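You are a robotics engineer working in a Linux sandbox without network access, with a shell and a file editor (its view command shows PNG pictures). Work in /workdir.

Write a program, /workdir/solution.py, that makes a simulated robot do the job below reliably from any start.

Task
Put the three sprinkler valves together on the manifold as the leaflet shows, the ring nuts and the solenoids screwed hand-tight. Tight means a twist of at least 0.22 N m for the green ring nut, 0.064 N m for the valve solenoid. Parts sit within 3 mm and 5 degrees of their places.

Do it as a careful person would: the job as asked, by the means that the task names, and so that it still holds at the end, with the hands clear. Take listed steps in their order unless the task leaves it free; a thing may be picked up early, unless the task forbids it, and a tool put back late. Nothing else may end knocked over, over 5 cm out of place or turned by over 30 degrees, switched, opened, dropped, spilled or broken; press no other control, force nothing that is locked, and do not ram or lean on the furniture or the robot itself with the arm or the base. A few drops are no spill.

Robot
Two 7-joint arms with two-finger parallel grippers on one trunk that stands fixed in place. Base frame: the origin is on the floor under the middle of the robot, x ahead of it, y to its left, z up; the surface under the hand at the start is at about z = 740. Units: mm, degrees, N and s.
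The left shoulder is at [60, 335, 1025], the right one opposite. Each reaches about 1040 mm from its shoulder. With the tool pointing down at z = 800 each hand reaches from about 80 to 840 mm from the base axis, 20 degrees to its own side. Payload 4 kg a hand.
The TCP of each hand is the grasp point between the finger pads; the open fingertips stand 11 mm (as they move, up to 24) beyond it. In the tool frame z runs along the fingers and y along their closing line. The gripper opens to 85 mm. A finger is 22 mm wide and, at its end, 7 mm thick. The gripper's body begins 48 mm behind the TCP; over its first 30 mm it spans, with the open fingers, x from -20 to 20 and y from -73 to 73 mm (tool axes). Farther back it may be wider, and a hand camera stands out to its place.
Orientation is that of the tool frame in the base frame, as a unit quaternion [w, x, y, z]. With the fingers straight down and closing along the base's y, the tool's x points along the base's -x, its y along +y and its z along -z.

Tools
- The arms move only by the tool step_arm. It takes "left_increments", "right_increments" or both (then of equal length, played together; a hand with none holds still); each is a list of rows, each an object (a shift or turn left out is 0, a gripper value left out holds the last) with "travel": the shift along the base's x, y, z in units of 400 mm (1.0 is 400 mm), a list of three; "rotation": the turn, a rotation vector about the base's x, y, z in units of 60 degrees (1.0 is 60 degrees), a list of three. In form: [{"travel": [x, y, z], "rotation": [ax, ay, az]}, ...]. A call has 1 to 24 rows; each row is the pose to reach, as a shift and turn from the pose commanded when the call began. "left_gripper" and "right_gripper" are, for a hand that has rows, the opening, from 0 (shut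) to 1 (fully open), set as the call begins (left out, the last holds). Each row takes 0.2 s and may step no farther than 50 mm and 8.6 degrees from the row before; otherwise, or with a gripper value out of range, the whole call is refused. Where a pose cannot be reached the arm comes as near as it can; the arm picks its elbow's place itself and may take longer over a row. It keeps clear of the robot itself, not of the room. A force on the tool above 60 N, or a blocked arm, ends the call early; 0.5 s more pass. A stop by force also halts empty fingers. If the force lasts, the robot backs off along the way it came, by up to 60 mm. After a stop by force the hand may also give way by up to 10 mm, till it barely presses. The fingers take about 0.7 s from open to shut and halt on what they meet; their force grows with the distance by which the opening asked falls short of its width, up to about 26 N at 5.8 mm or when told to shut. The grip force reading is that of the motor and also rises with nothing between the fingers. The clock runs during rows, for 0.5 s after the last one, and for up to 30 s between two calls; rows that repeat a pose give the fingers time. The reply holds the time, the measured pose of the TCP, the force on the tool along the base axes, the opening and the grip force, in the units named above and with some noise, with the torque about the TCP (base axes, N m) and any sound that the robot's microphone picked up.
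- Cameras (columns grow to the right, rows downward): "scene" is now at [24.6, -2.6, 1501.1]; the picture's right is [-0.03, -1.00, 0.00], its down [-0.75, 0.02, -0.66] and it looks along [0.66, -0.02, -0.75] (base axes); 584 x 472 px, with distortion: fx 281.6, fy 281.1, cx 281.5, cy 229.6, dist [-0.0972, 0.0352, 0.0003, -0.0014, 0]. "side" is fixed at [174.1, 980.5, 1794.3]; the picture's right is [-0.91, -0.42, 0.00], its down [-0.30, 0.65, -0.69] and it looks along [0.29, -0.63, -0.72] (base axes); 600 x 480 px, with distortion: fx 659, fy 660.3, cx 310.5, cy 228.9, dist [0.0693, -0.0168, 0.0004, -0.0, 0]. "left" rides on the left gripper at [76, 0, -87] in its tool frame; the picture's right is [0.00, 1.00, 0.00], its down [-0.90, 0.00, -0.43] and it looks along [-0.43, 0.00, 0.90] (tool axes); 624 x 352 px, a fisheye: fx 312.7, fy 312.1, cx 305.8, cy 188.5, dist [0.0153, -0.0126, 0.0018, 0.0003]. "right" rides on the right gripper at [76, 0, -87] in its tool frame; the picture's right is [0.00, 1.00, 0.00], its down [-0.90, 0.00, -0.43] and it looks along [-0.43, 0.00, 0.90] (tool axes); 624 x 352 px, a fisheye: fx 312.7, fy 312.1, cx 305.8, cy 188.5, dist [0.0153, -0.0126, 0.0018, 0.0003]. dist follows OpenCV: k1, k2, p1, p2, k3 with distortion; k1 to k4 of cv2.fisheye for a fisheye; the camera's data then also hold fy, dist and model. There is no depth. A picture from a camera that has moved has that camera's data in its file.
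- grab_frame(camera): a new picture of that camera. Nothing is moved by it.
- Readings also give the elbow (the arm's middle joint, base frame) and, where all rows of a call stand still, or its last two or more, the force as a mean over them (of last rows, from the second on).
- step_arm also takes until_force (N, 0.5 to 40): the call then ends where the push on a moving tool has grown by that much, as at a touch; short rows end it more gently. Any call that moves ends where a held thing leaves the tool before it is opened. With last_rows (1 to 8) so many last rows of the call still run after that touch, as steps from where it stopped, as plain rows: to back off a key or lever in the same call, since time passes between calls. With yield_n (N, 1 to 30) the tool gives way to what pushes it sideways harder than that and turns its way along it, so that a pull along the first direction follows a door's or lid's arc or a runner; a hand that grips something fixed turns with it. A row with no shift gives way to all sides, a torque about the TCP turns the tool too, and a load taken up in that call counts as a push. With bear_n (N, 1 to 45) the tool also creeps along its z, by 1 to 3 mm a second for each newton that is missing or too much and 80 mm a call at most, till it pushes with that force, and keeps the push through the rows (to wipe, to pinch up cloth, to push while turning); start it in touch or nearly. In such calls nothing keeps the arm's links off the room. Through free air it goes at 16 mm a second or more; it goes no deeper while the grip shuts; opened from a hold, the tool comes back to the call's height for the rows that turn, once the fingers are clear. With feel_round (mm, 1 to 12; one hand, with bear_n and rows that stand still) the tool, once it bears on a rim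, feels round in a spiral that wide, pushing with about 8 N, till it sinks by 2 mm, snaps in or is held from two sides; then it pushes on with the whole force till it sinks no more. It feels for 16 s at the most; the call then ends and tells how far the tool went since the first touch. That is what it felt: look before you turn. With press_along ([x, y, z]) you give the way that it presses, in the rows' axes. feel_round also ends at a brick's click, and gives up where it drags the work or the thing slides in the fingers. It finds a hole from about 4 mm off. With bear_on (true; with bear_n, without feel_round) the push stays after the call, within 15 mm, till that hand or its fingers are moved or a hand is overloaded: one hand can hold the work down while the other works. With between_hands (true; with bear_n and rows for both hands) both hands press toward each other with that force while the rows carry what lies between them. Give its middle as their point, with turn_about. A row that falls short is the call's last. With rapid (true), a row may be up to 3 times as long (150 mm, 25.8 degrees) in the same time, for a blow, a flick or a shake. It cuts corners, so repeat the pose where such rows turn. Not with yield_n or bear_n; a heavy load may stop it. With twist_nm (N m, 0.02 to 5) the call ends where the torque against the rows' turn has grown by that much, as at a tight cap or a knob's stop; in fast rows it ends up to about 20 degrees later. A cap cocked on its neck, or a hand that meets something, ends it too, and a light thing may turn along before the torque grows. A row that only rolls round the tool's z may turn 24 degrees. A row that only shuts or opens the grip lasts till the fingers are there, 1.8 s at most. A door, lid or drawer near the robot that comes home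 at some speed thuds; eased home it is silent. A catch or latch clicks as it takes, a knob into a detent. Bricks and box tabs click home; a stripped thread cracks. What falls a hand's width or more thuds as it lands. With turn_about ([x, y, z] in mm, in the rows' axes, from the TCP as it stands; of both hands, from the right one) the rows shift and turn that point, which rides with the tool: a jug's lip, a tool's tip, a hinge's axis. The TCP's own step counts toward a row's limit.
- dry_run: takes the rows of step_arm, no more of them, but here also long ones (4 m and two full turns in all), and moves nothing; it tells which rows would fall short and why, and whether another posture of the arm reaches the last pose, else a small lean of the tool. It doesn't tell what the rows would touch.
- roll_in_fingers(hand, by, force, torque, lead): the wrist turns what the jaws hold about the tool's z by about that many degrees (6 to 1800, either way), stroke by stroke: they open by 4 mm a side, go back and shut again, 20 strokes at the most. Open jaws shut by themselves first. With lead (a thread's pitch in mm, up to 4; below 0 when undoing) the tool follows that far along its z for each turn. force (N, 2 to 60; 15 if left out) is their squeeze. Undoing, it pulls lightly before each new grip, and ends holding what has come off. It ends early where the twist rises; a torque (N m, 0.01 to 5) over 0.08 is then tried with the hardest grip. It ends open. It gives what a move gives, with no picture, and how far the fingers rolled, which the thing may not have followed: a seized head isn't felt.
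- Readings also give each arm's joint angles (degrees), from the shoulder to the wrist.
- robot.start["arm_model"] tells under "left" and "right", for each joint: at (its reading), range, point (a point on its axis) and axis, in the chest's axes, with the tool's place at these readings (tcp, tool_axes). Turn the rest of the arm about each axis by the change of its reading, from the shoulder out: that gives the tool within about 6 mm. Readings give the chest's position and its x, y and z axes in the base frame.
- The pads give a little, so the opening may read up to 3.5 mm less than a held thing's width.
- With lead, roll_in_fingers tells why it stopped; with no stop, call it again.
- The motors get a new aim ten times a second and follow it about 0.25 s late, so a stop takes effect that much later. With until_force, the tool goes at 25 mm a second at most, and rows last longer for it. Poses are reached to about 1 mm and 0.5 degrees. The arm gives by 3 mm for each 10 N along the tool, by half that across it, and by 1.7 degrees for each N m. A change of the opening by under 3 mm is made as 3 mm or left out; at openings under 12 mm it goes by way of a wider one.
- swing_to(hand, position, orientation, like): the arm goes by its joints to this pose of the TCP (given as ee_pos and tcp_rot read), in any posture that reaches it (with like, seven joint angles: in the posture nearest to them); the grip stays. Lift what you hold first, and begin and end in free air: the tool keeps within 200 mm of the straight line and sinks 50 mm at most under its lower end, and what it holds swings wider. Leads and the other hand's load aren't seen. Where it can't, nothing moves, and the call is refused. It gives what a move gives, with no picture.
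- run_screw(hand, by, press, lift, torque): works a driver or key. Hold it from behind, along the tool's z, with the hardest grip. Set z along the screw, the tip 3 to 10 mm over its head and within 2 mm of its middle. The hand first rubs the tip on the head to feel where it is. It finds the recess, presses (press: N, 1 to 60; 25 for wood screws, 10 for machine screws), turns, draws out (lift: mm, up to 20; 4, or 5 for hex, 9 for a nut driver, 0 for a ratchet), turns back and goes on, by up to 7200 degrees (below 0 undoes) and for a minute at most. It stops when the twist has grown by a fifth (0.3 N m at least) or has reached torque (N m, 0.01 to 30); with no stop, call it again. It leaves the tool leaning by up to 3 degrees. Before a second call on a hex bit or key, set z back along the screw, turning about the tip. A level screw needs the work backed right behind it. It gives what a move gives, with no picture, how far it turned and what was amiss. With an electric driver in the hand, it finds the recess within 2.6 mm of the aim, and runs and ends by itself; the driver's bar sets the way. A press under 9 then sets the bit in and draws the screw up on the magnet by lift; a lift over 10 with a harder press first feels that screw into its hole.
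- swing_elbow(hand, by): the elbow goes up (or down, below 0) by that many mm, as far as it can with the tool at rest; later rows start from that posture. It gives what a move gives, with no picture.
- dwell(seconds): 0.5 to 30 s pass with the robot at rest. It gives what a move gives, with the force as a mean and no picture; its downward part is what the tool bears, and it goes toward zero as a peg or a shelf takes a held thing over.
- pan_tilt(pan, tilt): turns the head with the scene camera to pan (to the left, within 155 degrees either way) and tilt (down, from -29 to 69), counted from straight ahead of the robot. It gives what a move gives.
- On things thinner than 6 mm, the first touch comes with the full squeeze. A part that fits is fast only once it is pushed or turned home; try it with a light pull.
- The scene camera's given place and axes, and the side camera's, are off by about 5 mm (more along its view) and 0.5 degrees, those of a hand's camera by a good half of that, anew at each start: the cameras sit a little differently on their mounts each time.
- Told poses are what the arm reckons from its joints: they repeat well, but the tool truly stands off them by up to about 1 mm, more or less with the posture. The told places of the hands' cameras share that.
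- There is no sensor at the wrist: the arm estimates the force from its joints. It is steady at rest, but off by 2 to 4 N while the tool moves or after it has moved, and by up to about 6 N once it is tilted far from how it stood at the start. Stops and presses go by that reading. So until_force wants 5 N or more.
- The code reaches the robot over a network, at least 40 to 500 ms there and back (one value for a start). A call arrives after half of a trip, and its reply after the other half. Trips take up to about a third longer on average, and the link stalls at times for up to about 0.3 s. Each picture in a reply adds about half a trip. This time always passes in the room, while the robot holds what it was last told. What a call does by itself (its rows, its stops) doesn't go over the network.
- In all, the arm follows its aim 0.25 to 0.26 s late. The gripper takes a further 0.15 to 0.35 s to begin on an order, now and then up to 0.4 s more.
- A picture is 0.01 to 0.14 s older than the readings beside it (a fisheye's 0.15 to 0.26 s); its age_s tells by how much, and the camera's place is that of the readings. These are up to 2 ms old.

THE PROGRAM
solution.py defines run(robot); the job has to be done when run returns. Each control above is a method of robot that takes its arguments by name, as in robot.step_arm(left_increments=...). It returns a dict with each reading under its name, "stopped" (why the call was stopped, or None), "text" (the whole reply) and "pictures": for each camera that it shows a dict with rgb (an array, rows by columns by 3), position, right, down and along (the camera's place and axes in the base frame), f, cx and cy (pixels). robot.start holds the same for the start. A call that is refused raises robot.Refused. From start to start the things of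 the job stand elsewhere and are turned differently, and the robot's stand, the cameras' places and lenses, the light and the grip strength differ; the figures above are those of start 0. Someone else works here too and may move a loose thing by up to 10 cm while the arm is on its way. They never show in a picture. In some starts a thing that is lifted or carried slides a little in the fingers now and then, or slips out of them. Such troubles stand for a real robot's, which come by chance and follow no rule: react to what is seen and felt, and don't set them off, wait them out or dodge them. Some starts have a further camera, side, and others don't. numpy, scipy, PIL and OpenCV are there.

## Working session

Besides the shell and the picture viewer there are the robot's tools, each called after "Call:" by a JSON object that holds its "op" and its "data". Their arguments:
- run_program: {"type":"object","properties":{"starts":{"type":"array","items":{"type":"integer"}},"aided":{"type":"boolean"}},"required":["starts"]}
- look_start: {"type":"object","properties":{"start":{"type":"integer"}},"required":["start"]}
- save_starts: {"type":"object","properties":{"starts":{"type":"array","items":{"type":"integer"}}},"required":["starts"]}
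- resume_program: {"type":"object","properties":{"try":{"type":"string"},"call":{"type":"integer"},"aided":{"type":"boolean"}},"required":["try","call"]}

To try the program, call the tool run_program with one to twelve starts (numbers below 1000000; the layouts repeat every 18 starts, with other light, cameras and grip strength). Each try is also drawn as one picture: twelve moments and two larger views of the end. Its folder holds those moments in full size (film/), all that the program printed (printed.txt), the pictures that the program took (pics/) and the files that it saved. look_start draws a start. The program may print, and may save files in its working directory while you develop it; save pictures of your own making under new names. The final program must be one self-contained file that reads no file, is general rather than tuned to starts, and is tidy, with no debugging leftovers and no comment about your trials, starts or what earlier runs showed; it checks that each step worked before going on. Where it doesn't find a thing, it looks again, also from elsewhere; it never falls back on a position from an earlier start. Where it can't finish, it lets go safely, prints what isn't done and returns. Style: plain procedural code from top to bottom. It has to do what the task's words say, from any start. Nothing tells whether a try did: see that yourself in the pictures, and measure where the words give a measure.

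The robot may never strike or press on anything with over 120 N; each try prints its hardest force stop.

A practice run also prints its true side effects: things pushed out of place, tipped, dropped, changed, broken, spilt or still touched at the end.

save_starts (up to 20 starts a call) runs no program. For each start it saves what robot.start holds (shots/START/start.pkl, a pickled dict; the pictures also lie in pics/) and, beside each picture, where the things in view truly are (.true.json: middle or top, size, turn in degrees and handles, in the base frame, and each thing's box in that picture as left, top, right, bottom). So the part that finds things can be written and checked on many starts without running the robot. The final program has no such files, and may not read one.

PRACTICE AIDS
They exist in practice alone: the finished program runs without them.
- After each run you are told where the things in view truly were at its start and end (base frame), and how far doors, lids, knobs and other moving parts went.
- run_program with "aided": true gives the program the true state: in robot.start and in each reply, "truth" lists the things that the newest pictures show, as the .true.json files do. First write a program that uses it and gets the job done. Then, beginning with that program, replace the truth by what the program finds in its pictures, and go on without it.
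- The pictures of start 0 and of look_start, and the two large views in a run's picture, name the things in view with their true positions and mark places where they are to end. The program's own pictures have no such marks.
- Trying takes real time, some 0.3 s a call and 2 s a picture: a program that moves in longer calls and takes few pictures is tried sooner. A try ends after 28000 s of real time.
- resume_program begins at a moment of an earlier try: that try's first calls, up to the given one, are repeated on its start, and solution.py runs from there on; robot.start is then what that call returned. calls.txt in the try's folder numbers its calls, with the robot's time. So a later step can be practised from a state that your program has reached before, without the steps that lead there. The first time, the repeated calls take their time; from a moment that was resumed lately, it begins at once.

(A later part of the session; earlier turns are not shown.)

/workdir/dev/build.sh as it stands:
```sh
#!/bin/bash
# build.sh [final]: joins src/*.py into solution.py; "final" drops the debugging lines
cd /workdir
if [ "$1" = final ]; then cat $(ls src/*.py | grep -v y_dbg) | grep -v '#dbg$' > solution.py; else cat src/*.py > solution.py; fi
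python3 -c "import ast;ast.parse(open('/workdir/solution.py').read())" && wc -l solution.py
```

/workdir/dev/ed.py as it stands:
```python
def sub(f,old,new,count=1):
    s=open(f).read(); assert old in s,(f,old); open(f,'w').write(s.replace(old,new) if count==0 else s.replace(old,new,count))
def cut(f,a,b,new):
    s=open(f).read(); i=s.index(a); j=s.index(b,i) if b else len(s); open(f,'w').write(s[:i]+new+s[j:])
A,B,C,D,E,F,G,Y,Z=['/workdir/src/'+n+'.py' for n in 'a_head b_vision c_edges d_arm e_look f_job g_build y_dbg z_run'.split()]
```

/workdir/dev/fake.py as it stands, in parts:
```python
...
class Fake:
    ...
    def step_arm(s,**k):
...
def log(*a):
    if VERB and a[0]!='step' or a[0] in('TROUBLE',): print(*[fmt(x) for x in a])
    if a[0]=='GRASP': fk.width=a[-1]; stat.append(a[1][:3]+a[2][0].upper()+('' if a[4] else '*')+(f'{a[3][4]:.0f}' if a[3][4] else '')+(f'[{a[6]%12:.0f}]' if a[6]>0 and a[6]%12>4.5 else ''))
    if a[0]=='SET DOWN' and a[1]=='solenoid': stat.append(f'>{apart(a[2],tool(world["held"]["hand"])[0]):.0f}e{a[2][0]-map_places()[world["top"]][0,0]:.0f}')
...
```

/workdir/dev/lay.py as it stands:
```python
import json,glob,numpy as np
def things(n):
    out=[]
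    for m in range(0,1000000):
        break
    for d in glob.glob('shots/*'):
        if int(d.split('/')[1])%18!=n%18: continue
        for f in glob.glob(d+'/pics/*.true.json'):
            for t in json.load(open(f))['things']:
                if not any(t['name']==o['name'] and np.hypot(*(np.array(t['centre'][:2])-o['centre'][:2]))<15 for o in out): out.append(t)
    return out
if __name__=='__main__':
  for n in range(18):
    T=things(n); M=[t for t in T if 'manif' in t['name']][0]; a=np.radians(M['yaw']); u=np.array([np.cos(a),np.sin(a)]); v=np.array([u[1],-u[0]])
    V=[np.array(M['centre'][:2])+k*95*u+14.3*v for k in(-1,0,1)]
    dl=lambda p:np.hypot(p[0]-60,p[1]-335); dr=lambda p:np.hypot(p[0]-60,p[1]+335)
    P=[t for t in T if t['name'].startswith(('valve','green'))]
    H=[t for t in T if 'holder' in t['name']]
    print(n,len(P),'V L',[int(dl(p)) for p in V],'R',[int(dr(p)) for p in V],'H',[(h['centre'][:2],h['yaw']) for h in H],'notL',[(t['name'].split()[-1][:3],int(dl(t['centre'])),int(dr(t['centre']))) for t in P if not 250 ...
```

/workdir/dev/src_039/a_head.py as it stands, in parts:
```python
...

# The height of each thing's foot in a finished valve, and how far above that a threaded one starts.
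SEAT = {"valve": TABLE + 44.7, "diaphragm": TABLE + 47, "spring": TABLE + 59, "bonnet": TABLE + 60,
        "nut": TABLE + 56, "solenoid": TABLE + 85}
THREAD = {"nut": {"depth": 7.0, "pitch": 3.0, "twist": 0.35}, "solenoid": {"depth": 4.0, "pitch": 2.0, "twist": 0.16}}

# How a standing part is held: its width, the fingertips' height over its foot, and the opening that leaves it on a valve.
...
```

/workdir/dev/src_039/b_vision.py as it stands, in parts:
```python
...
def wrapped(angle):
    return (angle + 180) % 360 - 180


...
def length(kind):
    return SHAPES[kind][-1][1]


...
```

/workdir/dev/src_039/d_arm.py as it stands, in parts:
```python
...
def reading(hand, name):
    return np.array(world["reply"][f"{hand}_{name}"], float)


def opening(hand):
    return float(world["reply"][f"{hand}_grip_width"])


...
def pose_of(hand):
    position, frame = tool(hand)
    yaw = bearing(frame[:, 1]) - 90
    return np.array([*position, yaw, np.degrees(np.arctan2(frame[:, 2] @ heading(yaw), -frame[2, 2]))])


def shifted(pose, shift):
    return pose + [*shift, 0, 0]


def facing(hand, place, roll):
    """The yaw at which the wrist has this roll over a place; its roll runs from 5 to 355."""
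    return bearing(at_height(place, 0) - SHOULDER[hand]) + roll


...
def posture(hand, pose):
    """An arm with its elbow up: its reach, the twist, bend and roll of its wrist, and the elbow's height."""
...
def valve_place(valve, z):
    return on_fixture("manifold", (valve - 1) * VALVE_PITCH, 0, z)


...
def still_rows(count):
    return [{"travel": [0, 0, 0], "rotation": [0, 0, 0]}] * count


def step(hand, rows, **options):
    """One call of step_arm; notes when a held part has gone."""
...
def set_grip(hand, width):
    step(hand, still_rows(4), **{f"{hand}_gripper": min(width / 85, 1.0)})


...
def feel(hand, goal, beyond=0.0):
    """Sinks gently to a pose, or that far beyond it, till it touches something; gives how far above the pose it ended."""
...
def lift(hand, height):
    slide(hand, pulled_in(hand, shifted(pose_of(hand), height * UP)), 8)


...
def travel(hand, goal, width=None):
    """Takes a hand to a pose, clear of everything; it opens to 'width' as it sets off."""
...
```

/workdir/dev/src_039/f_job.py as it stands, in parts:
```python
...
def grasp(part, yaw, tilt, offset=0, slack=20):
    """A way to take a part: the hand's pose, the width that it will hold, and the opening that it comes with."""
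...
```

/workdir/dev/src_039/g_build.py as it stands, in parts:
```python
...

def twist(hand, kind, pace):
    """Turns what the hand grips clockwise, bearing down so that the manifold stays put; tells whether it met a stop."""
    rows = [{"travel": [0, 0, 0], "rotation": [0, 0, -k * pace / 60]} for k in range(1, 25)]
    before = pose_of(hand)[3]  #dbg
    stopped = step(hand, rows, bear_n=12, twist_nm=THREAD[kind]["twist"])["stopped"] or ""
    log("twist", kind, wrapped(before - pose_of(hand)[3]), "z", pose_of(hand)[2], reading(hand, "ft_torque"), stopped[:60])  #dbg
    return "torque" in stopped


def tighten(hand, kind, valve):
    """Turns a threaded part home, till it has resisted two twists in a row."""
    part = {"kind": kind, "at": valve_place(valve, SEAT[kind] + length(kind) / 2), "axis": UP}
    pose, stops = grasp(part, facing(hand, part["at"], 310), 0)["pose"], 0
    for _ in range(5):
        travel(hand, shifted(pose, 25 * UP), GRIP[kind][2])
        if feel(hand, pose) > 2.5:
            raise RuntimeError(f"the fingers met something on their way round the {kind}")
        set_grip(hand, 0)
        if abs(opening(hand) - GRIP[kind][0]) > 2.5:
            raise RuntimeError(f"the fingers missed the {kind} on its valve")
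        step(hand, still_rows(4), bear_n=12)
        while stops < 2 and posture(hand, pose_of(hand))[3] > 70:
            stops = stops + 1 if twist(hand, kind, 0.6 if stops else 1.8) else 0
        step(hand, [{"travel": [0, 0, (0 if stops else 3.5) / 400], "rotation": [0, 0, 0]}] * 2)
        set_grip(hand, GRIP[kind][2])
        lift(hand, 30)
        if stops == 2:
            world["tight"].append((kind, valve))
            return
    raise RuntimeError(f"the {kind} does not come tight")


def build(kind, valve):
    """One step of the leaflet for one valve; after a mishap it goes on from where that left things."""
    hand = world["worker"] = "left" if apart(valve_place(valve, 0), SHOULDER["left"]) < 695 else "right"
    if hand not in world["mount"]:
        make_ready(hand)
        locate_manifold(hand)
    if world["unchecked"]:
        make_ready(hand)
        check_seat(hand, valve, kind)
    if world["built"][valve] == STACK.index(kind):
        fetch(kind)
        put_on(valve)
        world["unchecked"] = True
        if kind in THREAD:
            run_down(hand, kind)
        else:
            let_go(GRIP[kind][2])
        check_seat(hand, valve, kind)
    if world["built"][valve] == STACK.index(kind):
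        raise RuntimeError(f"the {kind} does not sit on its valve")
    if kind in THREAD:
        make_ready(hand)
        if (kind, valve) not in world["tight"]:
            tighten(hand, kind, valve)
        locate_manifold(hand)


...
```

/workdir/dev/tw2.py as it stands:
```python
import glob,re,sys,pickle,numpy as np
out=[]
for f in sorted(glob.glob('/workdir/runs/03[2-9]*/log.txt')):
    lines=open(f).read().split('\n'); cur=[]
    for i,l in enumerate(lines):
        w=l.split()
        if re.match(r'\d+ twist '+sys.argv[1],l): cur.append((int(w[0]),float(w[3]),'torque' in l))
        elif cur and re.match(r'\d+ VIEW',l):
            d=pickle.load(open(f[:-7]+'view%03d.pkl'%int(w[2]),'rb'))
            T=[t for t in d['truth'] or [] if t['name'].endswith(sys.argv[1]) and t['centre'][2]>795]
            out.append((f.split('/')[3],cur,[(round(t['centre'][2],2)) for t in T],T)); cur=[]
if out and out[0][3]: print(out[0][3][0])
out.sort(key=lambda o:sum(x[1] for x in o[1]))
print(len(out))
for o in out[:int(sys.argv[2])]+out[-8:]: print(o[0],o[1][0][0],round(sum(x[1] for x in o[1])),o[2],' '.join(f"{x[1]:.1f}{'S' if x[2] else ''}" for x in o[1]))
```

```bash
cd /workdir && for r in 035_start209 032_start155 029_start152 032_start160 035_start222; do echo == $r; grep -E "^[0-9]+ (step.*bear_n: 12\}|twist)" runs/$r/log.txt | cut -c1-60 | awk '{printf "%s | ", $0} END{print ""}' | cut -c1-1500; done; grep -E " (46[0-9]|47[0-5])\.[0-9] s" runs/035_start209/calls.txt; python3 dev/tw2.py nut 0 >/dev/null; python3 - <<'EOF'
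import glob,re
for f in sorted(glob.glob('/workdir/runs/0[23]*/log.txt')):
    if int(f.split('/')[3][:3])<27: continue
    cur=[];last=-99;S=[]
    for l in open(f):
        if re.match(r'\d+ twist nut',l):
            w=l.split()
            if cur and int(w[0])-last>60: S.append(cur); cur=[]
            cur.append((float(w[3]),'torque' in l)); last=int(w[0])
    for s in S+[cur]:
        if any(a[1] and not b[1] for a,b in zip(s,s[1:])) or sum(x[0] for x in s)>205: print(f.split('/')[3],round(sum(x[0] for x in s)),' '.join(f"{x[0]:.0f}{'S' if x[1] else ''}" for x in s))
EOF
```

```text
== 035_start209
299 step left 4 {bear_n: 12} [619.8 172.3 820.2 -66.4   0.1] | 308 twist nut 43.20 z 819.90 [ 0.13 -0.31  0.07]  | 313 twist nut 42.82 z 819.60 [ 0.31 -0.05  0.04]  | 318 twist nut 43.29 z 819.10 [ 0.04 -0.26  0.2 ]  | 324 twist nut 43.34 z 818.70 [ 0.1  -0.08  0.01]  | 326 twist nut 12.37 z 818.40 [-0.18 -0.28  0.17] stopped in  | 327 twist nut 0.25 z 818.10 [-0.16 -0.05  0.13] stopped in r | 469 step left 4 {bear_n: 12} [620.2 171.  865.4 -66.    0.3] | 472 twist solenoid 17.34 z 865.30 [-0.03 -0.15 -0.11] stoppe | 474 twist solenoid 1.70 z 865.30 [-0.17 -0.1   0.07] stopped | 1109 step left 4 {bear_n: 12} [619.7  76.5 820.1 -74.8  -0.1 | 1116 twist nut 43.10 z 819.80 [ 0.13  0.02 -0.04]  | 1123 twist nut 43.22 z 819.40 [0.53 0.01 0.17]  | 1129 twist nut 43.01 z 818.70 [-0.08  0.03  0.08]  | 1134 twist nut 43.29 z 818.30 [ 0.11 -0.22  0.12]  | 1137 twist nut 15.69 z 818.00 [-0.07  0.34  0.07] stopped in | 1138 twist nut 0.09 z 818.00 [ 0.18 -0.77 -0.04] stopped in  | 1305 step left 4 {bear_n: 12} [618.1 -15.5 820.2 -82.2  -0.2 | 1313 twist nut 43.12 z 819.80 [-0.18 -0.07 -0.02]  | 1320 twist nut 43.30 z 819.40 [0.25 0.03 0.09]  | 1326 twist nut 42.94 z 818.70 [ 0.35 -0.6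  -0.1 ]  | 1332 twist nut 43.15 z 818.10 [ 0.16 -0.08 -0.03]  | 1334 twist nut 13.17 z 818.00 [ 0.05 -0.96  0.03] stopped in | 1336 twist nut 0.16 z 818.00 [-0.27 -0.95  0.04] stopped in  | 1535 step left 4 {bear_n: 12} [620.   79.1 864.8 -74.6   0.1 | 1543 twist solenoid 41.51 z 864.60 [-0.04 -0.34  0.04] 
== 032_start155
300 step left 4 {bear_n: 12} [618.4 173.3 820.3 -66.   -0. ] | 305 twist nut 43.36 z 819.70 [ 0.01  0.13 -0.07]  | 312 twist nut 43.08 z 818.90 [ 0.02  0.34 -0.05]  | 317 twist nut 43.29 z 818.30 [0.07 0.47 0.1 ]  | 322 twist nut 43.34 z 817.50 [-0.26  0.35 -0.14]  | 326 twist nut 12.69 z 817.10 [-0.13  0.07 -0.07] stopped in  | 333 twist nut 11.10 z 814.40 [0.13 0.05 0.14] stopped in row | 473 step left 4 {bear_n: 12} [619.5 174.7 864.4 -66.    0.1] | 480 twist solenoid 39.10 z 864.20 [ 0.04  0.46 -0.01] stoppe | 483 twist solenoid 3.28 z 864.20 [0.04 0.22 0.12] stopped in | 1065 step left 4 {bear_n: 12} [619.3  80.4 819.9 -74.3  -0.  | 1071 twist nut 42.86 z 819.50 [0.06 0.37 0.01]  | 1077 twist nut 43.38 z 819.30 [ 0.    0.57 -0.1 ]  | 1083 twist nut 43.11 z 818.10 [0.11 0.14 0.04]  | 1088 twist nut 43.50 z 817.00 [0.21 0.5  0.05]  | 1092 twist nut 24.30 z 813.40 [-0.14 -0.6  -0.05] stopped in | 1094 twist nut 0.32 z 813.30 [ 0.02 -0.37 -0.07] stopped in  | 1261 step left 4 {bear_n: 12} [619.  -13.9 819.5 -81.7  -0.1 | 1266 twist nut 43.25 z 819.10 [ 0.06  0.59 -0.02]  | 1272 twist nut 42.97 z 818.60 [0.1  0.42 0.06]  | 1277 twist nut 43.27 z 818.20 [0.21 0.32 0.1 ]  | 1283 twist nut 43.19 z 817.30 [-0.15  0.43  0.07]  | 1285 twist nut 13.65 z 817.20 [-0.34 -0.74 -0.08] stopped in | 1286 twist nut 0.32 z 817.20 [-0.02  0.57 -0.18] stopped in  | 1429 step left 4 {bear_n: 12} [620.2  81.8 864.8 -74.3   0.2 | 1436 twist solenoid 39.26 z 864.50 [0.02 0.29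 0.05] stopped  | 1440
== 029_start152
456 step left 4 {bear_n: 12} [588.2 194.6 820.6 -64.6   0.4] | 461 twist nut 43.24 z 820.20 [-0.15 -0.11 -0.06]  | 471 twist nut 43.00 z 819.70 [-0.28 -0.16  0.07]  | 476 twist nut 43.08 z 818.20 [ 0.03 -0.09 -0.01]  | 483 twist nut 43.24 z 816.70 [-0.12 -0.12  0.22]  | 487 twist nut 29.22 z 813.00 [-0.01  0.09 -0.16] stopped in  | 489 twist nut 0.32 z 812.90 [-0.06 -0.66 -0.11] stopped in r | 667 step left 4 {bear_n: 12} [590.2 193.3 865.5 -64.6  -0.2] | 673 twist solenoid 43.24 z 865.30 [0.02 0.06 0.02]  | 675 twist solenoid 9.66 z 865.20 [-0.2  -0.17 -0.06] stopped | 677 twist solenoid 2.26 z 865.20 [-0.08 -0.05  0.12] stopped | 1161 step left 4 {bear_n: 12} [600.8  99.9 820.2 -73.4  -0.1 | 1168 twist nut 42.83 z 819.50 [-0.03 -0.04  0.04]  | 1174 twist nut 43.02 z 818.80 [ 0.05  0.12 -0.04]  | 1180 twist nut 43.58 z 817.50 [-0.05 -0.19  0.17]  | 1186 twist nut 43.17 z 814.90 [0.05 0.08 0.13]  | 1189 twist nut 23.50 z 813.60 [-0.37 -0.62 -0.07] stopped in | 1191 twist nut 0.16 z 813.40 [-0.35 -0.71  0.14] stopped in  | 1370 step left 4 {bear_n: 12} [611.1   4.2 819.7 -81.    0.4 | 1375 twist nut 42.96 z 818.90 [0.19 0.18 0.04]  | 1381 twist nut 43.19 z 818.20 [-0.31  0.06  0.1 ]  | 1386 twist nut 43.13 z 816.90 [ 0.25  0.03 -0.03]  | 1393 twist nut 43.31 z 814.80 [ 0.07  0.15 -0.02]  | 1395 twist nut 9.77 z 814.00 [ 0.1   0.41 -0.14] stopped in  | 1396 twist nut 0.00 z 813.90 [ 0.14  0.33 -0.18] stopped in  | 1552 step left 4 {bear_n: 12} [600.1  98.1 865.6 -73.7   0.2 | 1
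== 032_start160
309 step left 4 {bear_n: 12} [465.5 294.5 819.9 -55.6   0. ] | 311 twist nut 8.12 z 819.90 [0.02 0.32 0.47] stopped in row  | 316 twist nut 14.06 z 819.30 [0.18 0.37 0.32]  | 322 twist nut 43.20 z 818.80 [0.12 0.4  0.26]  | 327 twist nut 42.99 z 818.50 [0.14 0.45 0.12]  | 334 twist nut 43.28 z 817.10 [0.07 0.16 0.24]  | 340 twist nut 42.09 z 815.20 [-0.09  0.35  0.26] stopped in  | 341 twist nut 0.57 z 815.10 [-0.17  0.46  0.15] stopped in r | 486 step left 4 {bear_n: 12} [465.9 293.7 865.1 -55.5  -0.1] | 487 twist solenoid 5.13 z 865.10 [0.07 0.07 0.11] stopped in | 493 twist solenoid 14.22 z 864.90 [-0.06  0.44  0.14]  | 496 twist solenoid 11.55 z 864.90 [-0.02  0.05  0.32] stoppe | 501 twist solenoid 14.11 z 864.80 [-0.02  0.23  0.26]  | 507 twist solenoid 43.34 z 864.60 [-0.05  0.16  0.15]  | 512 twist solenoid 29.00 z 864.40 [ 0.07 -0.06  0.06] stoppe | 514 twist solenoid 2.98 z 864.30 [-0.01  0.19 -0.06] stopped | 901 step left 4 {bear_n: 12} [466.5 198.6 820.1 -68.5   0. ] | 907 twist nut 43.02 z 819.70 [0.31 0.18 0.15]  | 912 twist nut 43.20 z 819.00 [0.15 0.23 0.14]  | 918 twist nut 43.35 z 817.80 [-0.3   0.05  0.09]  | 923 twist nut 42.87 z 816.30 [ 0.1   0.28 -0.11]  | 926 twist nut 9.54 z 816.00 [ 0.07 -0.14  0.12] stopped in r | 931 twist nut 9.40 z 815.30 [-0.08  0.62  0.24] stopped in r | 1056 step left 4 {bear_n: 12} [467.2 102.5 820.  -79.4   0.1 | 1063 twist nut 43.32 z 819.50 [0.22 0.18 0.1 ]  | 1068 twist nut 43.22 z 819.10 [0.39 0.25 0.11]  | 1074 twist n
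== 035_start222
343 step left 4 {bear_n: 12} [600.8 150.9 819.7 -68.7  -0.3] | 349 twist nut 42.95 z 819.10 [-0.02  0.1   0.11]  | 356 twist nut 43.44 z 818.70 [ 0.11 -0.11  0.21]  | 361 twist nut 43.01 z 817.50 [-0.36 -0.28  0.08]  | 370 twist nut 43.38 z 816.00 [-0.25  0.15  0.24]  | 373 twist nut 20.70 z 813.40 [0.04 0.41 0.01] stopped in row | 375 twist nut 0.49 z 813.30 [-0.22 -0.57  0.01] stopped in r | 536 step left 4 {bear_n: 12} [601.6 151.5 865.6 -68.6  -0.1] | 541 twist solenoid 43.46 z 865.30 [0.05 0.26 0.21]  | 547 twist solenoid 43.03 z 865.10 [ 0.08 -0.39  0.21]  | 552 twist solenoid 28.28 z 864.90 [-0.15 -0.12  0.15] stoppe | 556 twist solenoid 5.51 z 864.80 [-0.24 -0.3   0.24] stopped | 953 step left 4 {bear_n: 12} [623.2 244.1 819.7 -59.1  -0.2] | 959 twist nut 43.26 z 819.30 [-0.32 -0.08  0.25]  | 965 twist nut 43.11 z 818.90 [-0.19 -0.2   0.33]  | 971 twist nut 43.04 z 818.00 [-0.25 -0.13  0.04]  | 977 twist nut 43.31 z 816.70 [-0.1  -0.13  0.01]  | 981 twist nut 13.61 z 815.90 [ 0.39 -0.16  0.09] stopped in  | 984 twist nut 5.31 z 815.00 [ 0.25 -0.06  0.08] stopped in r | 1212 step left 4 {bear_n: 12} [645.4 338.8 819.9 -49.6  -0.2 | 1220 twist nut 42.95 z 819.50 [-0.02 -0.21  0.16]  | 1227 twist nut 43.36 z 818.60 [-0.09 -0.3   0.18]  | 1234 twist nut 43.13 z 817.70 [-0.03 -0.64  0.3 ]  | 1240 twist nut 43.22 z 816.80 [-0.24 -0.22  0.24]  | 1242 twist nut 12.21 z 816.40 [-0.22  0.    0.04] stopped in | 1250 twist nut 12.90 z 812.50 [-0.14 -0.01  0.66]  | 1255 twist nut 
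227 461.9 s step_arm
228 465.6 s step_arm
229 467.4 s step_arm
230 468.8 s step_arm
231 472.2 s step_arm
232 473.7 s step_arm
233 474.7 s step_arm
027_start118 195 40S 14 43 43 43 11S -0S
027_start119 385 43 43 43 43 43 44 43 44 37S 3S
027_start121 244 43 43 43 43 43 29S 0S
027_start122 388 43 43 43 43 43 43 43 44 42S 1S
027_start125 185 29S 14 43 43 43 12S 0S
027_start127 196 26S 14 43 43 43 24S 3S
029_start147 354 43 43 43 43 43 43 43 43 7S 1S
029_start147 445 43 43 43 43 43 43 43 43 43 43 12S 2S
032_start157 220 43 43 43 43 43 4S -0S
032_start160 194 8S 14 43 43 43 42S 1S
032_start161 280 43 43 43 44 43 43 21S 0S
032_start168 289 43 43 43 43 43 43 29S 0S
032_start168 187 43 44 43 37S 14 5S 0S
032_start171 206 43 43 43 44 33S 0S
033_start162 317 43 44 43 43 43 43 43 15S 0S
033_start164 187 4S 14 3S 14 43 44 43 21S 1S
033_start166 291 43 43 43 43 43 43 32S 1S
033_start167 298 30S 14 43 43 43 43 6S 14 43 18S 0S
033_start167 419 43 43 43 43 43 43 43 43 43 31S 0S
033_start169 275 43 43 43 21S 14 43 43 15S 10S
033_start186 255 43 44 43 43 43 38S 1S
035_start216 328 43 43 43 43 43 43 43 26S 0S
035_start219 193 14S 14 30S 14 43 43 34S 0S
035_start220 401 43 43 43 43 43 43 13S 15 43 43 25S 3S
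035_start221 220 43 43 43 43 43 4S 0S
035_start221 273 43 43 43 43 43 43 14S 0S
035_start222 226 43 43 43 43 12S 13 28S 0S
038_start233 283 43 43 43 43 43 43 23S 1S
038_start233 305 43 43 44 43 43 43 43 3S 0S
```

```bash
cd /workdir && grep -E " (53[4-7])\.[0-9] s" runs/035_start222/calls.txt; grep -E " (47[1-4])\.[0-9] s" runs/032_start155/calls.txt; grep -E " (66[5-8])\.[0-9] s" runs/029_start152/calls.txt; cat > solution.py <<'EOF'
import numpy as np
from scipy.spatial.transform import Rotation
def run(robot):
    r = robot.start
    h = min(("left", "right"), key=lambda s: r[f"{s}_ee_pos"][2])
    def yaw(r):
        m = Rotation.from_quat(np.roll(r[f"{h}_tcp_rot"], -1)).as_matrix()
        return np.degrees(np.arctan2(m[1, 1], m[0, 1]))
    y0, total, out, after = yaw(r), 0, [], 0
    print("grip", r[h + "_finger_force"])
    while after < 24 and total < 230 and len(out) < 90:
        R = [{"travel": [0, 0, 0], "rotation": [0, 0, -k * 0.6 / 60]} for k in range(1, 25)]
        r = robot.step_arm(**{f"{h}_increments": R}, bear_n=12, twist_nm=0.16)
        y = yaw(r); d = (y0 - y + 180) % 360 - 180; y0 = y; total += d
        out.append(f"{d:.1f}{'S' if 'torque' in (r['stopped'] or '') else ''}" + (f"[{total:.0f},z{r[h+'_ee_pos'][2]:.1f}]" if total > 105 and d > 1.5 else ""))
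        after += total > 119
    print(" ".join(out), "total", total)
EOF
```

```text
226 534.0 s step_arm
227 535.6 s step_arm
229 471.8 s step_arm
230 473.1 s step_arm
319 665.2 s step_arm
320 666.8 s step_arm
```

Call:
{"op": "resume_program", "data": {"try": "035_start209", "call": 230, "aided": false}}

```text
start 209: the program ran to its end; ended at 544 s after 34 calls; force stops 0; side effects: valve solenoid is still touched; picture: runs/041_start209/film.png
truly, at the start (base frame, mm): sprinkler manifold middle [635.0, 76.0, 773.0], turned -90.0 degrees; valve diaphragm middle [516.0, 374.0, 753.0], turned -128.0 degrees; valve spring middle [522.0, 145.0, 749.0], turned 71.0 degrees; valve bonnet middle [497.0, -120.0, 756.0], turned 64.0 degrees; valve diaphragm middle [871.0, 364.0, 753.0], turned -5.0 degrees; valve spring middle [641.0, 284.0, 749.0], turned -156.0 degrees; valve bonnet middle [579.0, -161.0, 756.0], turned -50.0 degrees; valve diaphragm middle [595.0, 487.0, 753.0], turned 79.0 degrees; valve spring middle [763.0, 174.0, 749.0], turned 82.0 degrees; valve bonnet middle [760.0, -152.0, 756.0], turned 158.0 degrees; green ring nut middle [454.0, -210.0, 749.0], turned 19.0 degrees; valve solenoid middle [455.0, 368.0, 754.0], turned 12.0 degrees; green ring nut middle [495.0, -346.0, 749.0], turned 15.0 degrees; valve solenoid middle [550.0, 292.0, 754.0], turned 180.0 degrees; green ring nut middle [593.0, -269.0, 749.0], turned 72.0 degrees; valve solenoid middle [762.0, -43.0, 754.0], turned -92.0 degrees
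truly, at the end (base frame, mm): sprinkler manifold middle [637.0, 76.0, 773.0], turned -90.0 degrees; valve diaphragm middle [622.0, 172.0, 800.0], turned -159.0 degrees; valve spring middle [522.0, 145.0, 749.0], turned 71.0 degrees; valve bonnet middle [623.0, 171.0, 816.0], turned 93.0 degrees; valve diaphragm middle [871.0, 364.0, 753.0], turned -5.0 degrees; valve spring middle [623.0, 172.0, 808.0], turned -173.0 degrees; valve bonnet middle [579.0, -161.0, 756.0], turned -50.0 degrees; valve diaphragm middle [595.0, 487.0, 753.0], turned 79.0 degrees; valve spring middle [763.0, 174.0, 749.0], turned 82.0 degrees; valve bonnet middle [760.0, -152.0, 756.0], turned 158.0 degrees; green ring nut middle [622.0, 171.0, 805.0], turned -123.0 degrees; valve solenoid middle [623.0, 171.0, 849.0], turned 54.0 degrees; green ring nut middle [495.0, -346.0, 749.0], turned 15.0 degrees; valve solenoid middle [550.0, 292.0, 754.0], turned 180.0 degrees; green ring nut middle [593.0, -269.0, 749.0], turned 72.0 degrees; valve solenoid middle [762.0, -43.0, 754.0], turned -92.0 degrees
grip 32.8
13.7S 14.2 14.5 14.2 1.3S 14.2 14.8 2.9S 14.3 14.2[118,z864.8] 1.3S 0.1S 0.0S 0.1S 0.0S 0.0S 0.1S 0.0S 0.0S 0.0S 0.0S 0.1S 0.0S 0.0S 0.1S 0.0S 0.1S 0.0S 0.1S 0.0S 0.1S 0.0S 0.0S 0.1S total 120.63831598536706
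```

Call:
{"op": "resume_program", "data": {"try": "035_start222", "call": 227, "aided": false}}

```text
start 222: the program ran to its end; ended at 635 s after 33 calls; force stops 0; side effects: valve solenoid is still touched; picture: runs/042_start222/film.png
truly, at the start (base frame, mm): sprinkler manifold middle [607.0, 245.0, 773.0], turned 77.0 degrees; valve diaphragm middle [634.0, 593.0, 753.0], turned 66.0 degrees; valve spring middle [460.0, 600.0, 749.0], turned 164.0 degrees; valve bonnet middle [552.0, 4.0, 756.0], turned 92.0 degrees; valve diaphragm middle [457.0, 461.0, 753.0], turned -170.0 degrees; valve spring middle [725.0, 503.0, 749.0], turned -124.0 degrees; valve bonnet middle [646.0, 3.0, 756.0], turned -59.0 degrees; valve diaphragm middle [550.0, 487.0, 753.0], turned -99.0 degrees; valve spring middle [698.0, 461.0, 749.0], turned 39.0 degrees; valve bonnet middle [391.0, 77.0, 756.0], turned -54.0 degrees; green ring nut middle [472.0, -12.0, 749.0], turned -63.0 degrees; valve solenoid middle [380.0, 416.0, 754.0], turned 14.0 degrees; green ring nut middle [516.0, -179.0, 749.0], turned -22.0 degrees; valve solenoid middle [405.0, 579.0, 754.0], turned -46.0 degrees; green ring nut middle [620.0, -89.0, 749.0], turned 77.0 degrees; valve solenoid middle [351.0, 289.0, 754.0], turned 178.0 degrees
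truly, at the end (base frame, mm): sprinkler manifold middle [609.0, 246.0, 773.0], turned 77.0 degrees; valve diaphragm middle [634.0, 593.0, 753.0], turned 66.0 degrees; valve spring middle [460.0, 600.0, 749.0], turned 164.0 degrees; valve bonnet middle [603.0, 151.0, 816.0], turned 108.0 degrees; valve diaphragm middle [457.0, 461.0, 753.0], turned -170.0 degrees; valve spring middle [725.0, 503.0, 749.0], turned -124.0 degrees; valve bonnet middle [646.0, 3.0, 756.0], turned -59.0 degrees; valve diaphragm middle [602.0, 150.0, 800.0], turned -128.0 degrees; valve spring middle [602.0, 150.0, 808.0], turned 12.0 degrees; valve bonnet middle [391.0, 77.0, 756.0], turned -54.0 degrees; green ring nut middle [472.0, -12.0, 749.0], turned -63.0 degrees; valve solenoid middle [603.0, 151.0, 849.0], turned 48.0 degrees; green ring nut middle [516.0, -179.0, 749.0], turned -22.0 degrees; valve solenoid middle [405.0, 579.0, 754.0], turned -46.0 degrees; green ring nut middle [603.0, 150.0, 805.0], turned -94.0 degrees; valve solenoid middle [351.0, 289.0, 754.0], turned 178.0 degrees
grip 21.3
14.8 14.0 14.4 2.3S 14.2 11.8S 14.3 8.3S 14.0[108,z864.7] 13.6[122,z864.5] 15.0[137,z862.8] 14.2[151,z860.8] 1.1S 0.3S 0.3S 0.5S 0.4S 0.7S 0.3S 0.9S 0.7S 0.4S 0.5S 0.4S 0.9S 0.5S 0.4S 3.8S[163,z860.0] 0.5S 0.5S 0.3S 0.5S 0.2S total 164.83275635582217
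```

Call:
{"op": "resume_program", "data": {"try": "032_start155", "call": 230, "aided": false}}

```text
start 155: the program ran to its end; ended at 564 s after 50 calls; force stops 0; side effects: valve solenoid is still touched; picture: runs/043_start155/film.png
truly, at the start (base frame, mm): sprinkler manifold middle [635.0, 76.0, 773.0], turned -90.0 degrees; valve diaphragm middle [516.0, 374.0, 753.0], turned -128.0 degrees; valve spring middle [522.0, 145.0, 749.0], turned 71.0 degrees; valve bonnet middle [497.0, -120.0, 756.0], turned 64.0 degrees; valve diaphragm middle [871.0, 364.0, 753.0], turned -5.0 degrees; valve spring middle [641.0, 284.0, 749.0], turned -156.0 degrees; valve bonnet middle [579.0, -161.0, 756.0], turned -50.0 degrees; valve diaphragm middle [595.0, 487.0, 753.0], turned 79.0 degrees; valve spring middle [763.0, 174.0, 749.0], turned 82.0 degrees; valve bonnet middle [760.0, -152.0, 756.0], turned 158.0 degrees; green ring nut middle [454.0, -210.0, 749.0], turned 19.0 degrees; valve solenoid middle [455.0, 368.0, 754.0], turned 12.0 degrees; green ring nut middle [495.0, -346.0, 749.0], turned 15.0 degrees; valve solenoid middle [550.0, 292.0, 754.0], turned 180.0 degrees; green ring nut middle [593.0, -269.0, 749.0], turned 72.0 degrees; valve solenoid middle [762.0, -43.0, 754.0], turned -92.0 degrees
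truly, at the end (base frame, mm): sprinkler manifold middle [636.0, 79.0, 773.0], turned -91.0 degrees; valve diaphragm middle [623.0, 174.0, 800.0], turned -159.0 degrees; valve spring middle [522.0, 145.0, 749.0], turned 71.0 degrees; valve bonnet middle [623.0, 174.0, 816.0], turned 94.0 degrees; valve diaphragm middle [871.0, 364.0, 753.0], turned -5.0 degrees; valve spring middle [623.0, 174.0, 808.0], turned -173.0 degrees; valve bonnet middle [579.0, -161.0, 756.0], turned -50.0 degrees; valve diaphragm middle [595.0, 487.0, 753.0], turned 79.0 degrees; valve spring middle [763.0, 174.0, 749.0], turned 82.0 degrees; valve bonnet middle [760.0, -152.0, 756.0], turned 158.0 degrees; green ring nut middle [623.0, 174.0, 805.0], turned -119.0 degrees; valve solenoid middle [623.0, 174.0, 849.0], turned 56.0 degrees; green ring nut middle [495.0, -346.0, 749.0], turned 15.0 degrees; valve solenoid middle [550.0, 292.0, 754.0], turned 180.0 degrees; green ring nut middle [593.0, -269.0, 749.0], turned 72.0 degrees; valve solenoid middle [762.0, -43.0, 754.0], turned -92.0 degrees
grip 31.9
14.2 14.2 14.6 14.2 14.6 14.3 14.4 14.4[115,z862.9] 2.4S[117,z862.9] 0.1S 0.2S 0.1S 0.1S 0.0S 0.1S 0.1S 0.1S 0.1S 0.0S 0.1S 0.1S 0.0S 0.1S 0.1S 0.0S 0.1S 0.1S 0.0S -0.0S 0.0S 0.1S 0.1S 0.0S 0.1S 0.2S 0.2S 0.1S 0.3S 0.1S 0.2S 0.2S 0.3S 0.2S 0.6S 0.2S 0.1S 0.3S 0.1S 0.2S 0.2S total 123.29506293955771
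```

Call:
{"op": "resume_program", "data": {"try": "029_start152", "call": 320, "aided": false}}

```text
start 152: the program ran to its end; ended at 756 s after 34 calls; force stops 0; side effects: valve solenoid is still touched; picture: runs/044_start152/film.png
truly, at the start (base frame, mm): sprinkler manifold middle [613.0, 102.0, 773.0], turned -84.0 degrees; valve diaphragm middle [685.0, 337.0, 753.0], turned 19.0 degrees; valve spring middle [474.0, 245.0, 749.0], turned 157.0 degrees; valve bonnet middle [498.0, -135.0, 756.0], turned -45.0 degrees; valve diaphragm middle [584.0, 351.0, 753.0], turned 136.0 degrees; valve spring middle [575.0, 428.0, 749.0], turned 90.0 degrees; valve bonnet middle [426.0, -232.0, 756.0], turned -121.0 degrees; valve diaphragm middle [816.0, 169.0, 753.0], turned -169.0 degrees; valve spring middle [738.0, 385.0, 749.0], turned 57.0 degrees; valve bonnet middle [660.0, -263.0, 756.0], turned 96.0 degrees; green ring nut middle [805.0, -112.0, 749.0], turned -2.0 degrees; valve solenoid middle [761.0, 168.0, 754.0], turned 6.0 degrees; green ring nut middle [775.0, 68.0, 749.0], turned 40.0 degrees; valve solenoid middle [453.0, 301.0, 754.0], turned -138.0 degrees; green ring nut middle [510.0, -315.0, 749.0], turned 179.0 degrees; valve solenoid middle [600.0, -162.0, 754.0], turned 56.0 degrees
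truly, at the end (base frame, mm): sprinkler manifold middle [616.0, 101.0, 773.0], turned -84.0 degrees; valve diaphragm middle [746.0, 329.0, 753.0], turned 17.0 degrees; valve spring middle [474.0, 245.0, 749.0], turned 157.0 degrees; valve bonnet middle [591.0, 193.0, 816.0], turned -16.0 degrees; valve diaphragm middle [591.0, 193.0, 800.0], turned 122.0 degrees; valve spring middle [591.0, 193.0, 808.0], turned 58.0 degrees; valve bonnet middle [426.0, -232.0, 756.0], turned -121.0 degrees; valve diaphragm middle [816.0, 169.0, 753.0], turned -169.0 degrees; valve bonnet middle [660.0, -263.0, 756.0], turned 96.0 degrees; green ring nut middle [805.0, -112.0, 749.0], turned -2.0 degrees; valve solenoid middle [761.0, 168.0, 754.0], turned 6.0 degrees; green ring nut middle [775.0, 68.0, 749.0], turned 40.0 degrees; valve solenoid middle [453.0, 301.0, 754.0], turned -138.0 degrees; green ring nut middle [591.0, 194.0, 805.0], turned 128.0 degrees; valve solenoid middle [591.0, 193.0, 849.0], turned -25.0 degrees; solenoid holder middle [465.0, 100.0, 749.0], turned -90.0 degrees
grip 25.5
0.8S 14.1S 14.3 2.4S 14.4 14.5 14.2S 3.9S 14.1 14.6[107,z864.5] 13.5S[121,z864.3] 0.2S 0.6S 0.4S 1.0S 0.6S 0.2S 1.5S 2.9S[128,z864.1] 1.6S[130,z863.9] 0.1S 0.7S 0.2S 0.2S 0.2S 0.1S 0.5S 0.1S 0.2S 0.6S 0.5S 0.5S 0.2S 0.2S total 134.07137804280478
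```

```bash
cd /workdir && python3 - <<'EOF'
exec(open('/workdir/dev/ed.py').read())
sub(A,'''# The height of each thing's foot in a finished valve, and how far above that a threaded one starts.
''','''# The height of each thing's foot in a finished valve.
''')
sub(A,'''THREAD = {"nut": {"depth": 7.0, "pitch": 3.0, "twist": 0.35}, "solenoid": {"depth": 4.0, "pitch": 2.0, "twist": 0.16}}
''','''# How far above that a threaded part starts, its pitch, the twist that it gets (N m), and how often it must resist that.
THREAD = {"nut": {"depth": 7.0, "pitch": 3.0, "twist": 0.35, "proofs": 2},
          "solenoid": {"depth": 4.0, "pitch": 2.0, "twist": 0.16, "proofs": 4}}
''')
s=open(G).read()
a=s.index('def twist(hand'); b=s.index('def build(kind')
s=s[:a]+'''def twist(hand, kind, pace):
    """Turns what the hand grips clockwise, bearing down so that the manifold stays put; gives the angle to a stop, if any."""
    rows, before = [{"travel": [0, 0, 0], "rotation": [0, 0, -k * pace / 60]} for k in range(1, 25)], pose_of(hand)[3]
    stopped = step(hand, rows, bear_n=12, twist_nm=THREAD[kind]["twist"])["stopped"] or ""
    log("twist", kind, wrapped(before - pose_of(hand)[3]), "z", pose_of(hand)[2], reading(hand, "ft_torque"), stopped[:60])  #dbg
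    return wrapped(before - pose_of(hand)[3]) if "torque" in stopped else None


def turn_home(hand, kind):
    """Twists on as far as the wrist rolls; tells whether the part is tight.

    The arm's noisy torque reading also stops a part that still runs free, so only twists in a row that stop at once count.
    """
    angle, proofs = None, 0
    for _ in range(40):
        angle = twist(hand, kind, 1.8 if angle is None else 0.6)
        proofs = proofs + 1 if angle is not None and angle < 1.5 else 0
        if proofs == THREAD[kind]["proofs"] or posture(hand, pose_of(hand))[3] < 70:
            break
    step(hand, [{"travel": [0, 0, (3.5 if angle is None else 0) / 400], "rotation": [0, 0, 0]}] * 2)
    return proofs == THREAD[kind]["proofs"]


def tighten(hand, kind, valve):
    """Grips a threaded part on its valve and turns it, with a new grip as often as needed, till it is tight."""
    part = {"kind": kind, "at": valve_place(valve, SEAT[kind] + length(kind) / 2), "axis": UP}
    pose = grasp(part, facing(hand, part["at"], 310), 0)["pose"]
    for _ in range(5):
        travel(hand, shifted(pose, 25 * UP), GRIP[kind][2])
        if feel(hand, pose) > 2.5:
            raise RuntimeError(f"the fingers met something on their way round the {kind}")
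        set_grip(hand, 0)
        if abs(opening(hand) - GRIP[kind][0]) > 2.5:
            raise RuntimeError(f"the fingers missed the {kind} on its valve")
        step(hand, still_rows(4), bear_n=12)
        tight = turn_home(hand, kind)
        set_grip(hand, GRIP[kind][2])
        lift(hand, 30)
        if tight:
            world["tight"].append((kind, valve))
            return
    raise RuntimeError(f"the {kind} does not come tight")


'''+s[b:]
open(G,'w').write(s)
EOF
bash dev/build.sh final && awk 'length>130' solution.py; bash dev/build.sh && timeout 550 python3 dev/fake.py "[1]" 2>&1 | tail -5
```

```text
1621 solution.py
1685 solution.py
TROUBLE the nut does not come tight
TROUBLE the nut does not come tight
Giving up: the nut does not come tight
Not done: FRONT nut, FRONT solenoid, BACK diaphragm, BEDS diaphragm, BACK spring, BEDS spring, BACK bonnet, BEDS bonnet, BACK nut, BEDS nut, BACK solenoid, BEDS solenoid
1 sim 7534 cpu 29 diaL sprL bonL nutL
```

```bash
cd /workdir && grep -n -B6 -A10 "twist" dev/fake.py | cut -c1-220
```

```text
24-            lt,lr=t,R
25-            s.r[h+'_ee_pos']=p+t; s.r[h+'_tcp_rot']=np.roll(Rotation.from_matrix(R.as_matrix()@f).as_quat(),1); s.upd(h)
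26-        if s.bad: print('   LIMIT',s.bad)
27-        s.r['clock']+=0.2*len(rows)+0.7; s.r['stopped']=None; s.r['text']=''
28-        if h+'_gripper' in k: s.r[h+'_grip_width']=max(85*k[h+'_gripper'],s.w if k[h+'_gripper']==0 else 0)
29-        if 'until_force' in k and world['held']: s.r[h+'_ee_pos']=s.r[h+'_ee_pos']+8*UP
30:        if 'twist_nm' in k: s.r['stopped']='torque'
31-        return s.r
32-    def roll_in_fingers(s,hand,**k):
33-        p=pose_of(hand); s.r[hand+'_tcp_rot']=np.roll(Rotation.from_matrix(tool_frame(facing(hand,p,30),0)).as_quat(),1); s.roll[hand]=30; s.upd(hand); s.r[hand+'_grip_width']+=8; s.r['clock']+=50; return s.r
34-def log(*a):
35-    if VERB and a[0]!='step' or a[0] in('TROUBLE',): print(*[fmt(x) for x in a])
36-    if a[0]=='GRASP': fk.width=a[-1]; stat.append(a[1][:3]+a[2][0].upper()+('' if a[4] else '*')+(f'{a[3][4]:.0f}' if a[3][4] else '')+(f'[{a[6]%12:.0f}]' if a[6]>0 and a[6]%12>4.5 else ''))
37-    if a[0]=='SET DOWN' and a[1]=='solenoid': stat.append(f'>{apart(a[2],tool(world["held"]["hand"])[0]):.0f}e{a[2][0]-map_places()[world["top"]][0,0]:.0f}')
38-def keep_world(n): pass
39-def look(h): return {}
40-def note_parts(v): return []
```

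```bash
cd /workdir && sed -n 14,22p dev/fake.py | cut -c1-160; python3 - <<'EOF'
s=open('/workdir/dev/fake.py').read()
import re
s=re.sub(r"(    def step_arm\(s,\s*\*\*k\):\n)", r"\1        if 'twist_nm' in k: s.r['stopped']='torque'; return s.r\n", s, count=1)
open('/workdir/dev/fake.py','w').write(s)
EOF
timeout 550 python3 dev/fake.py "[1]" 2>&1 | tail -3
```

```text
        s.r[h+'_joint angles']=[0]*6+[(s.roll[h]-180)*(-1 if h=='left' else 1)]; s.r[h+'_elbow']=[0,0,p[4]]
        if not (3<s.roll[h]<357 and p[0]>250 and p[0]<725 and p[2]<120): s.bad=(h,np.round(pose_of(h)),np.round(p),round(s.roll[h]))
    def dry_run(s,**k): return {'text':'ok'}
    def swing_elbow(s,**k): return s.r
    def step_arm(s,**k):
        h='left' if 'left_increments' in k else 'right'; p,f=tool(h); s.bad=None; rows=k[h+'_increments']; assert 0<len(rows)<=24
        lt,lr=np.zeros(3),Rotation.identity()
        for row in rows:
            t=400*np.array(row['travel']); R=Rotation.from_rotvec(60*np.array(row['rotation']),degrees=True)
All three valves are built, and their ring nuts and solenoids are tight.
1 sim 1403 cpu 42 diaL sprL bonL nutL solL* >168e188 solL33[9] >17e201 solL diaL diaL sprL sprL bonL bonR*-22 bonL nutL nutR* nutL solL*15 >162e196 solL40[8] >71e267 solL solR*20[5] >367e189 solL-45[9] >15e201 solL
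```

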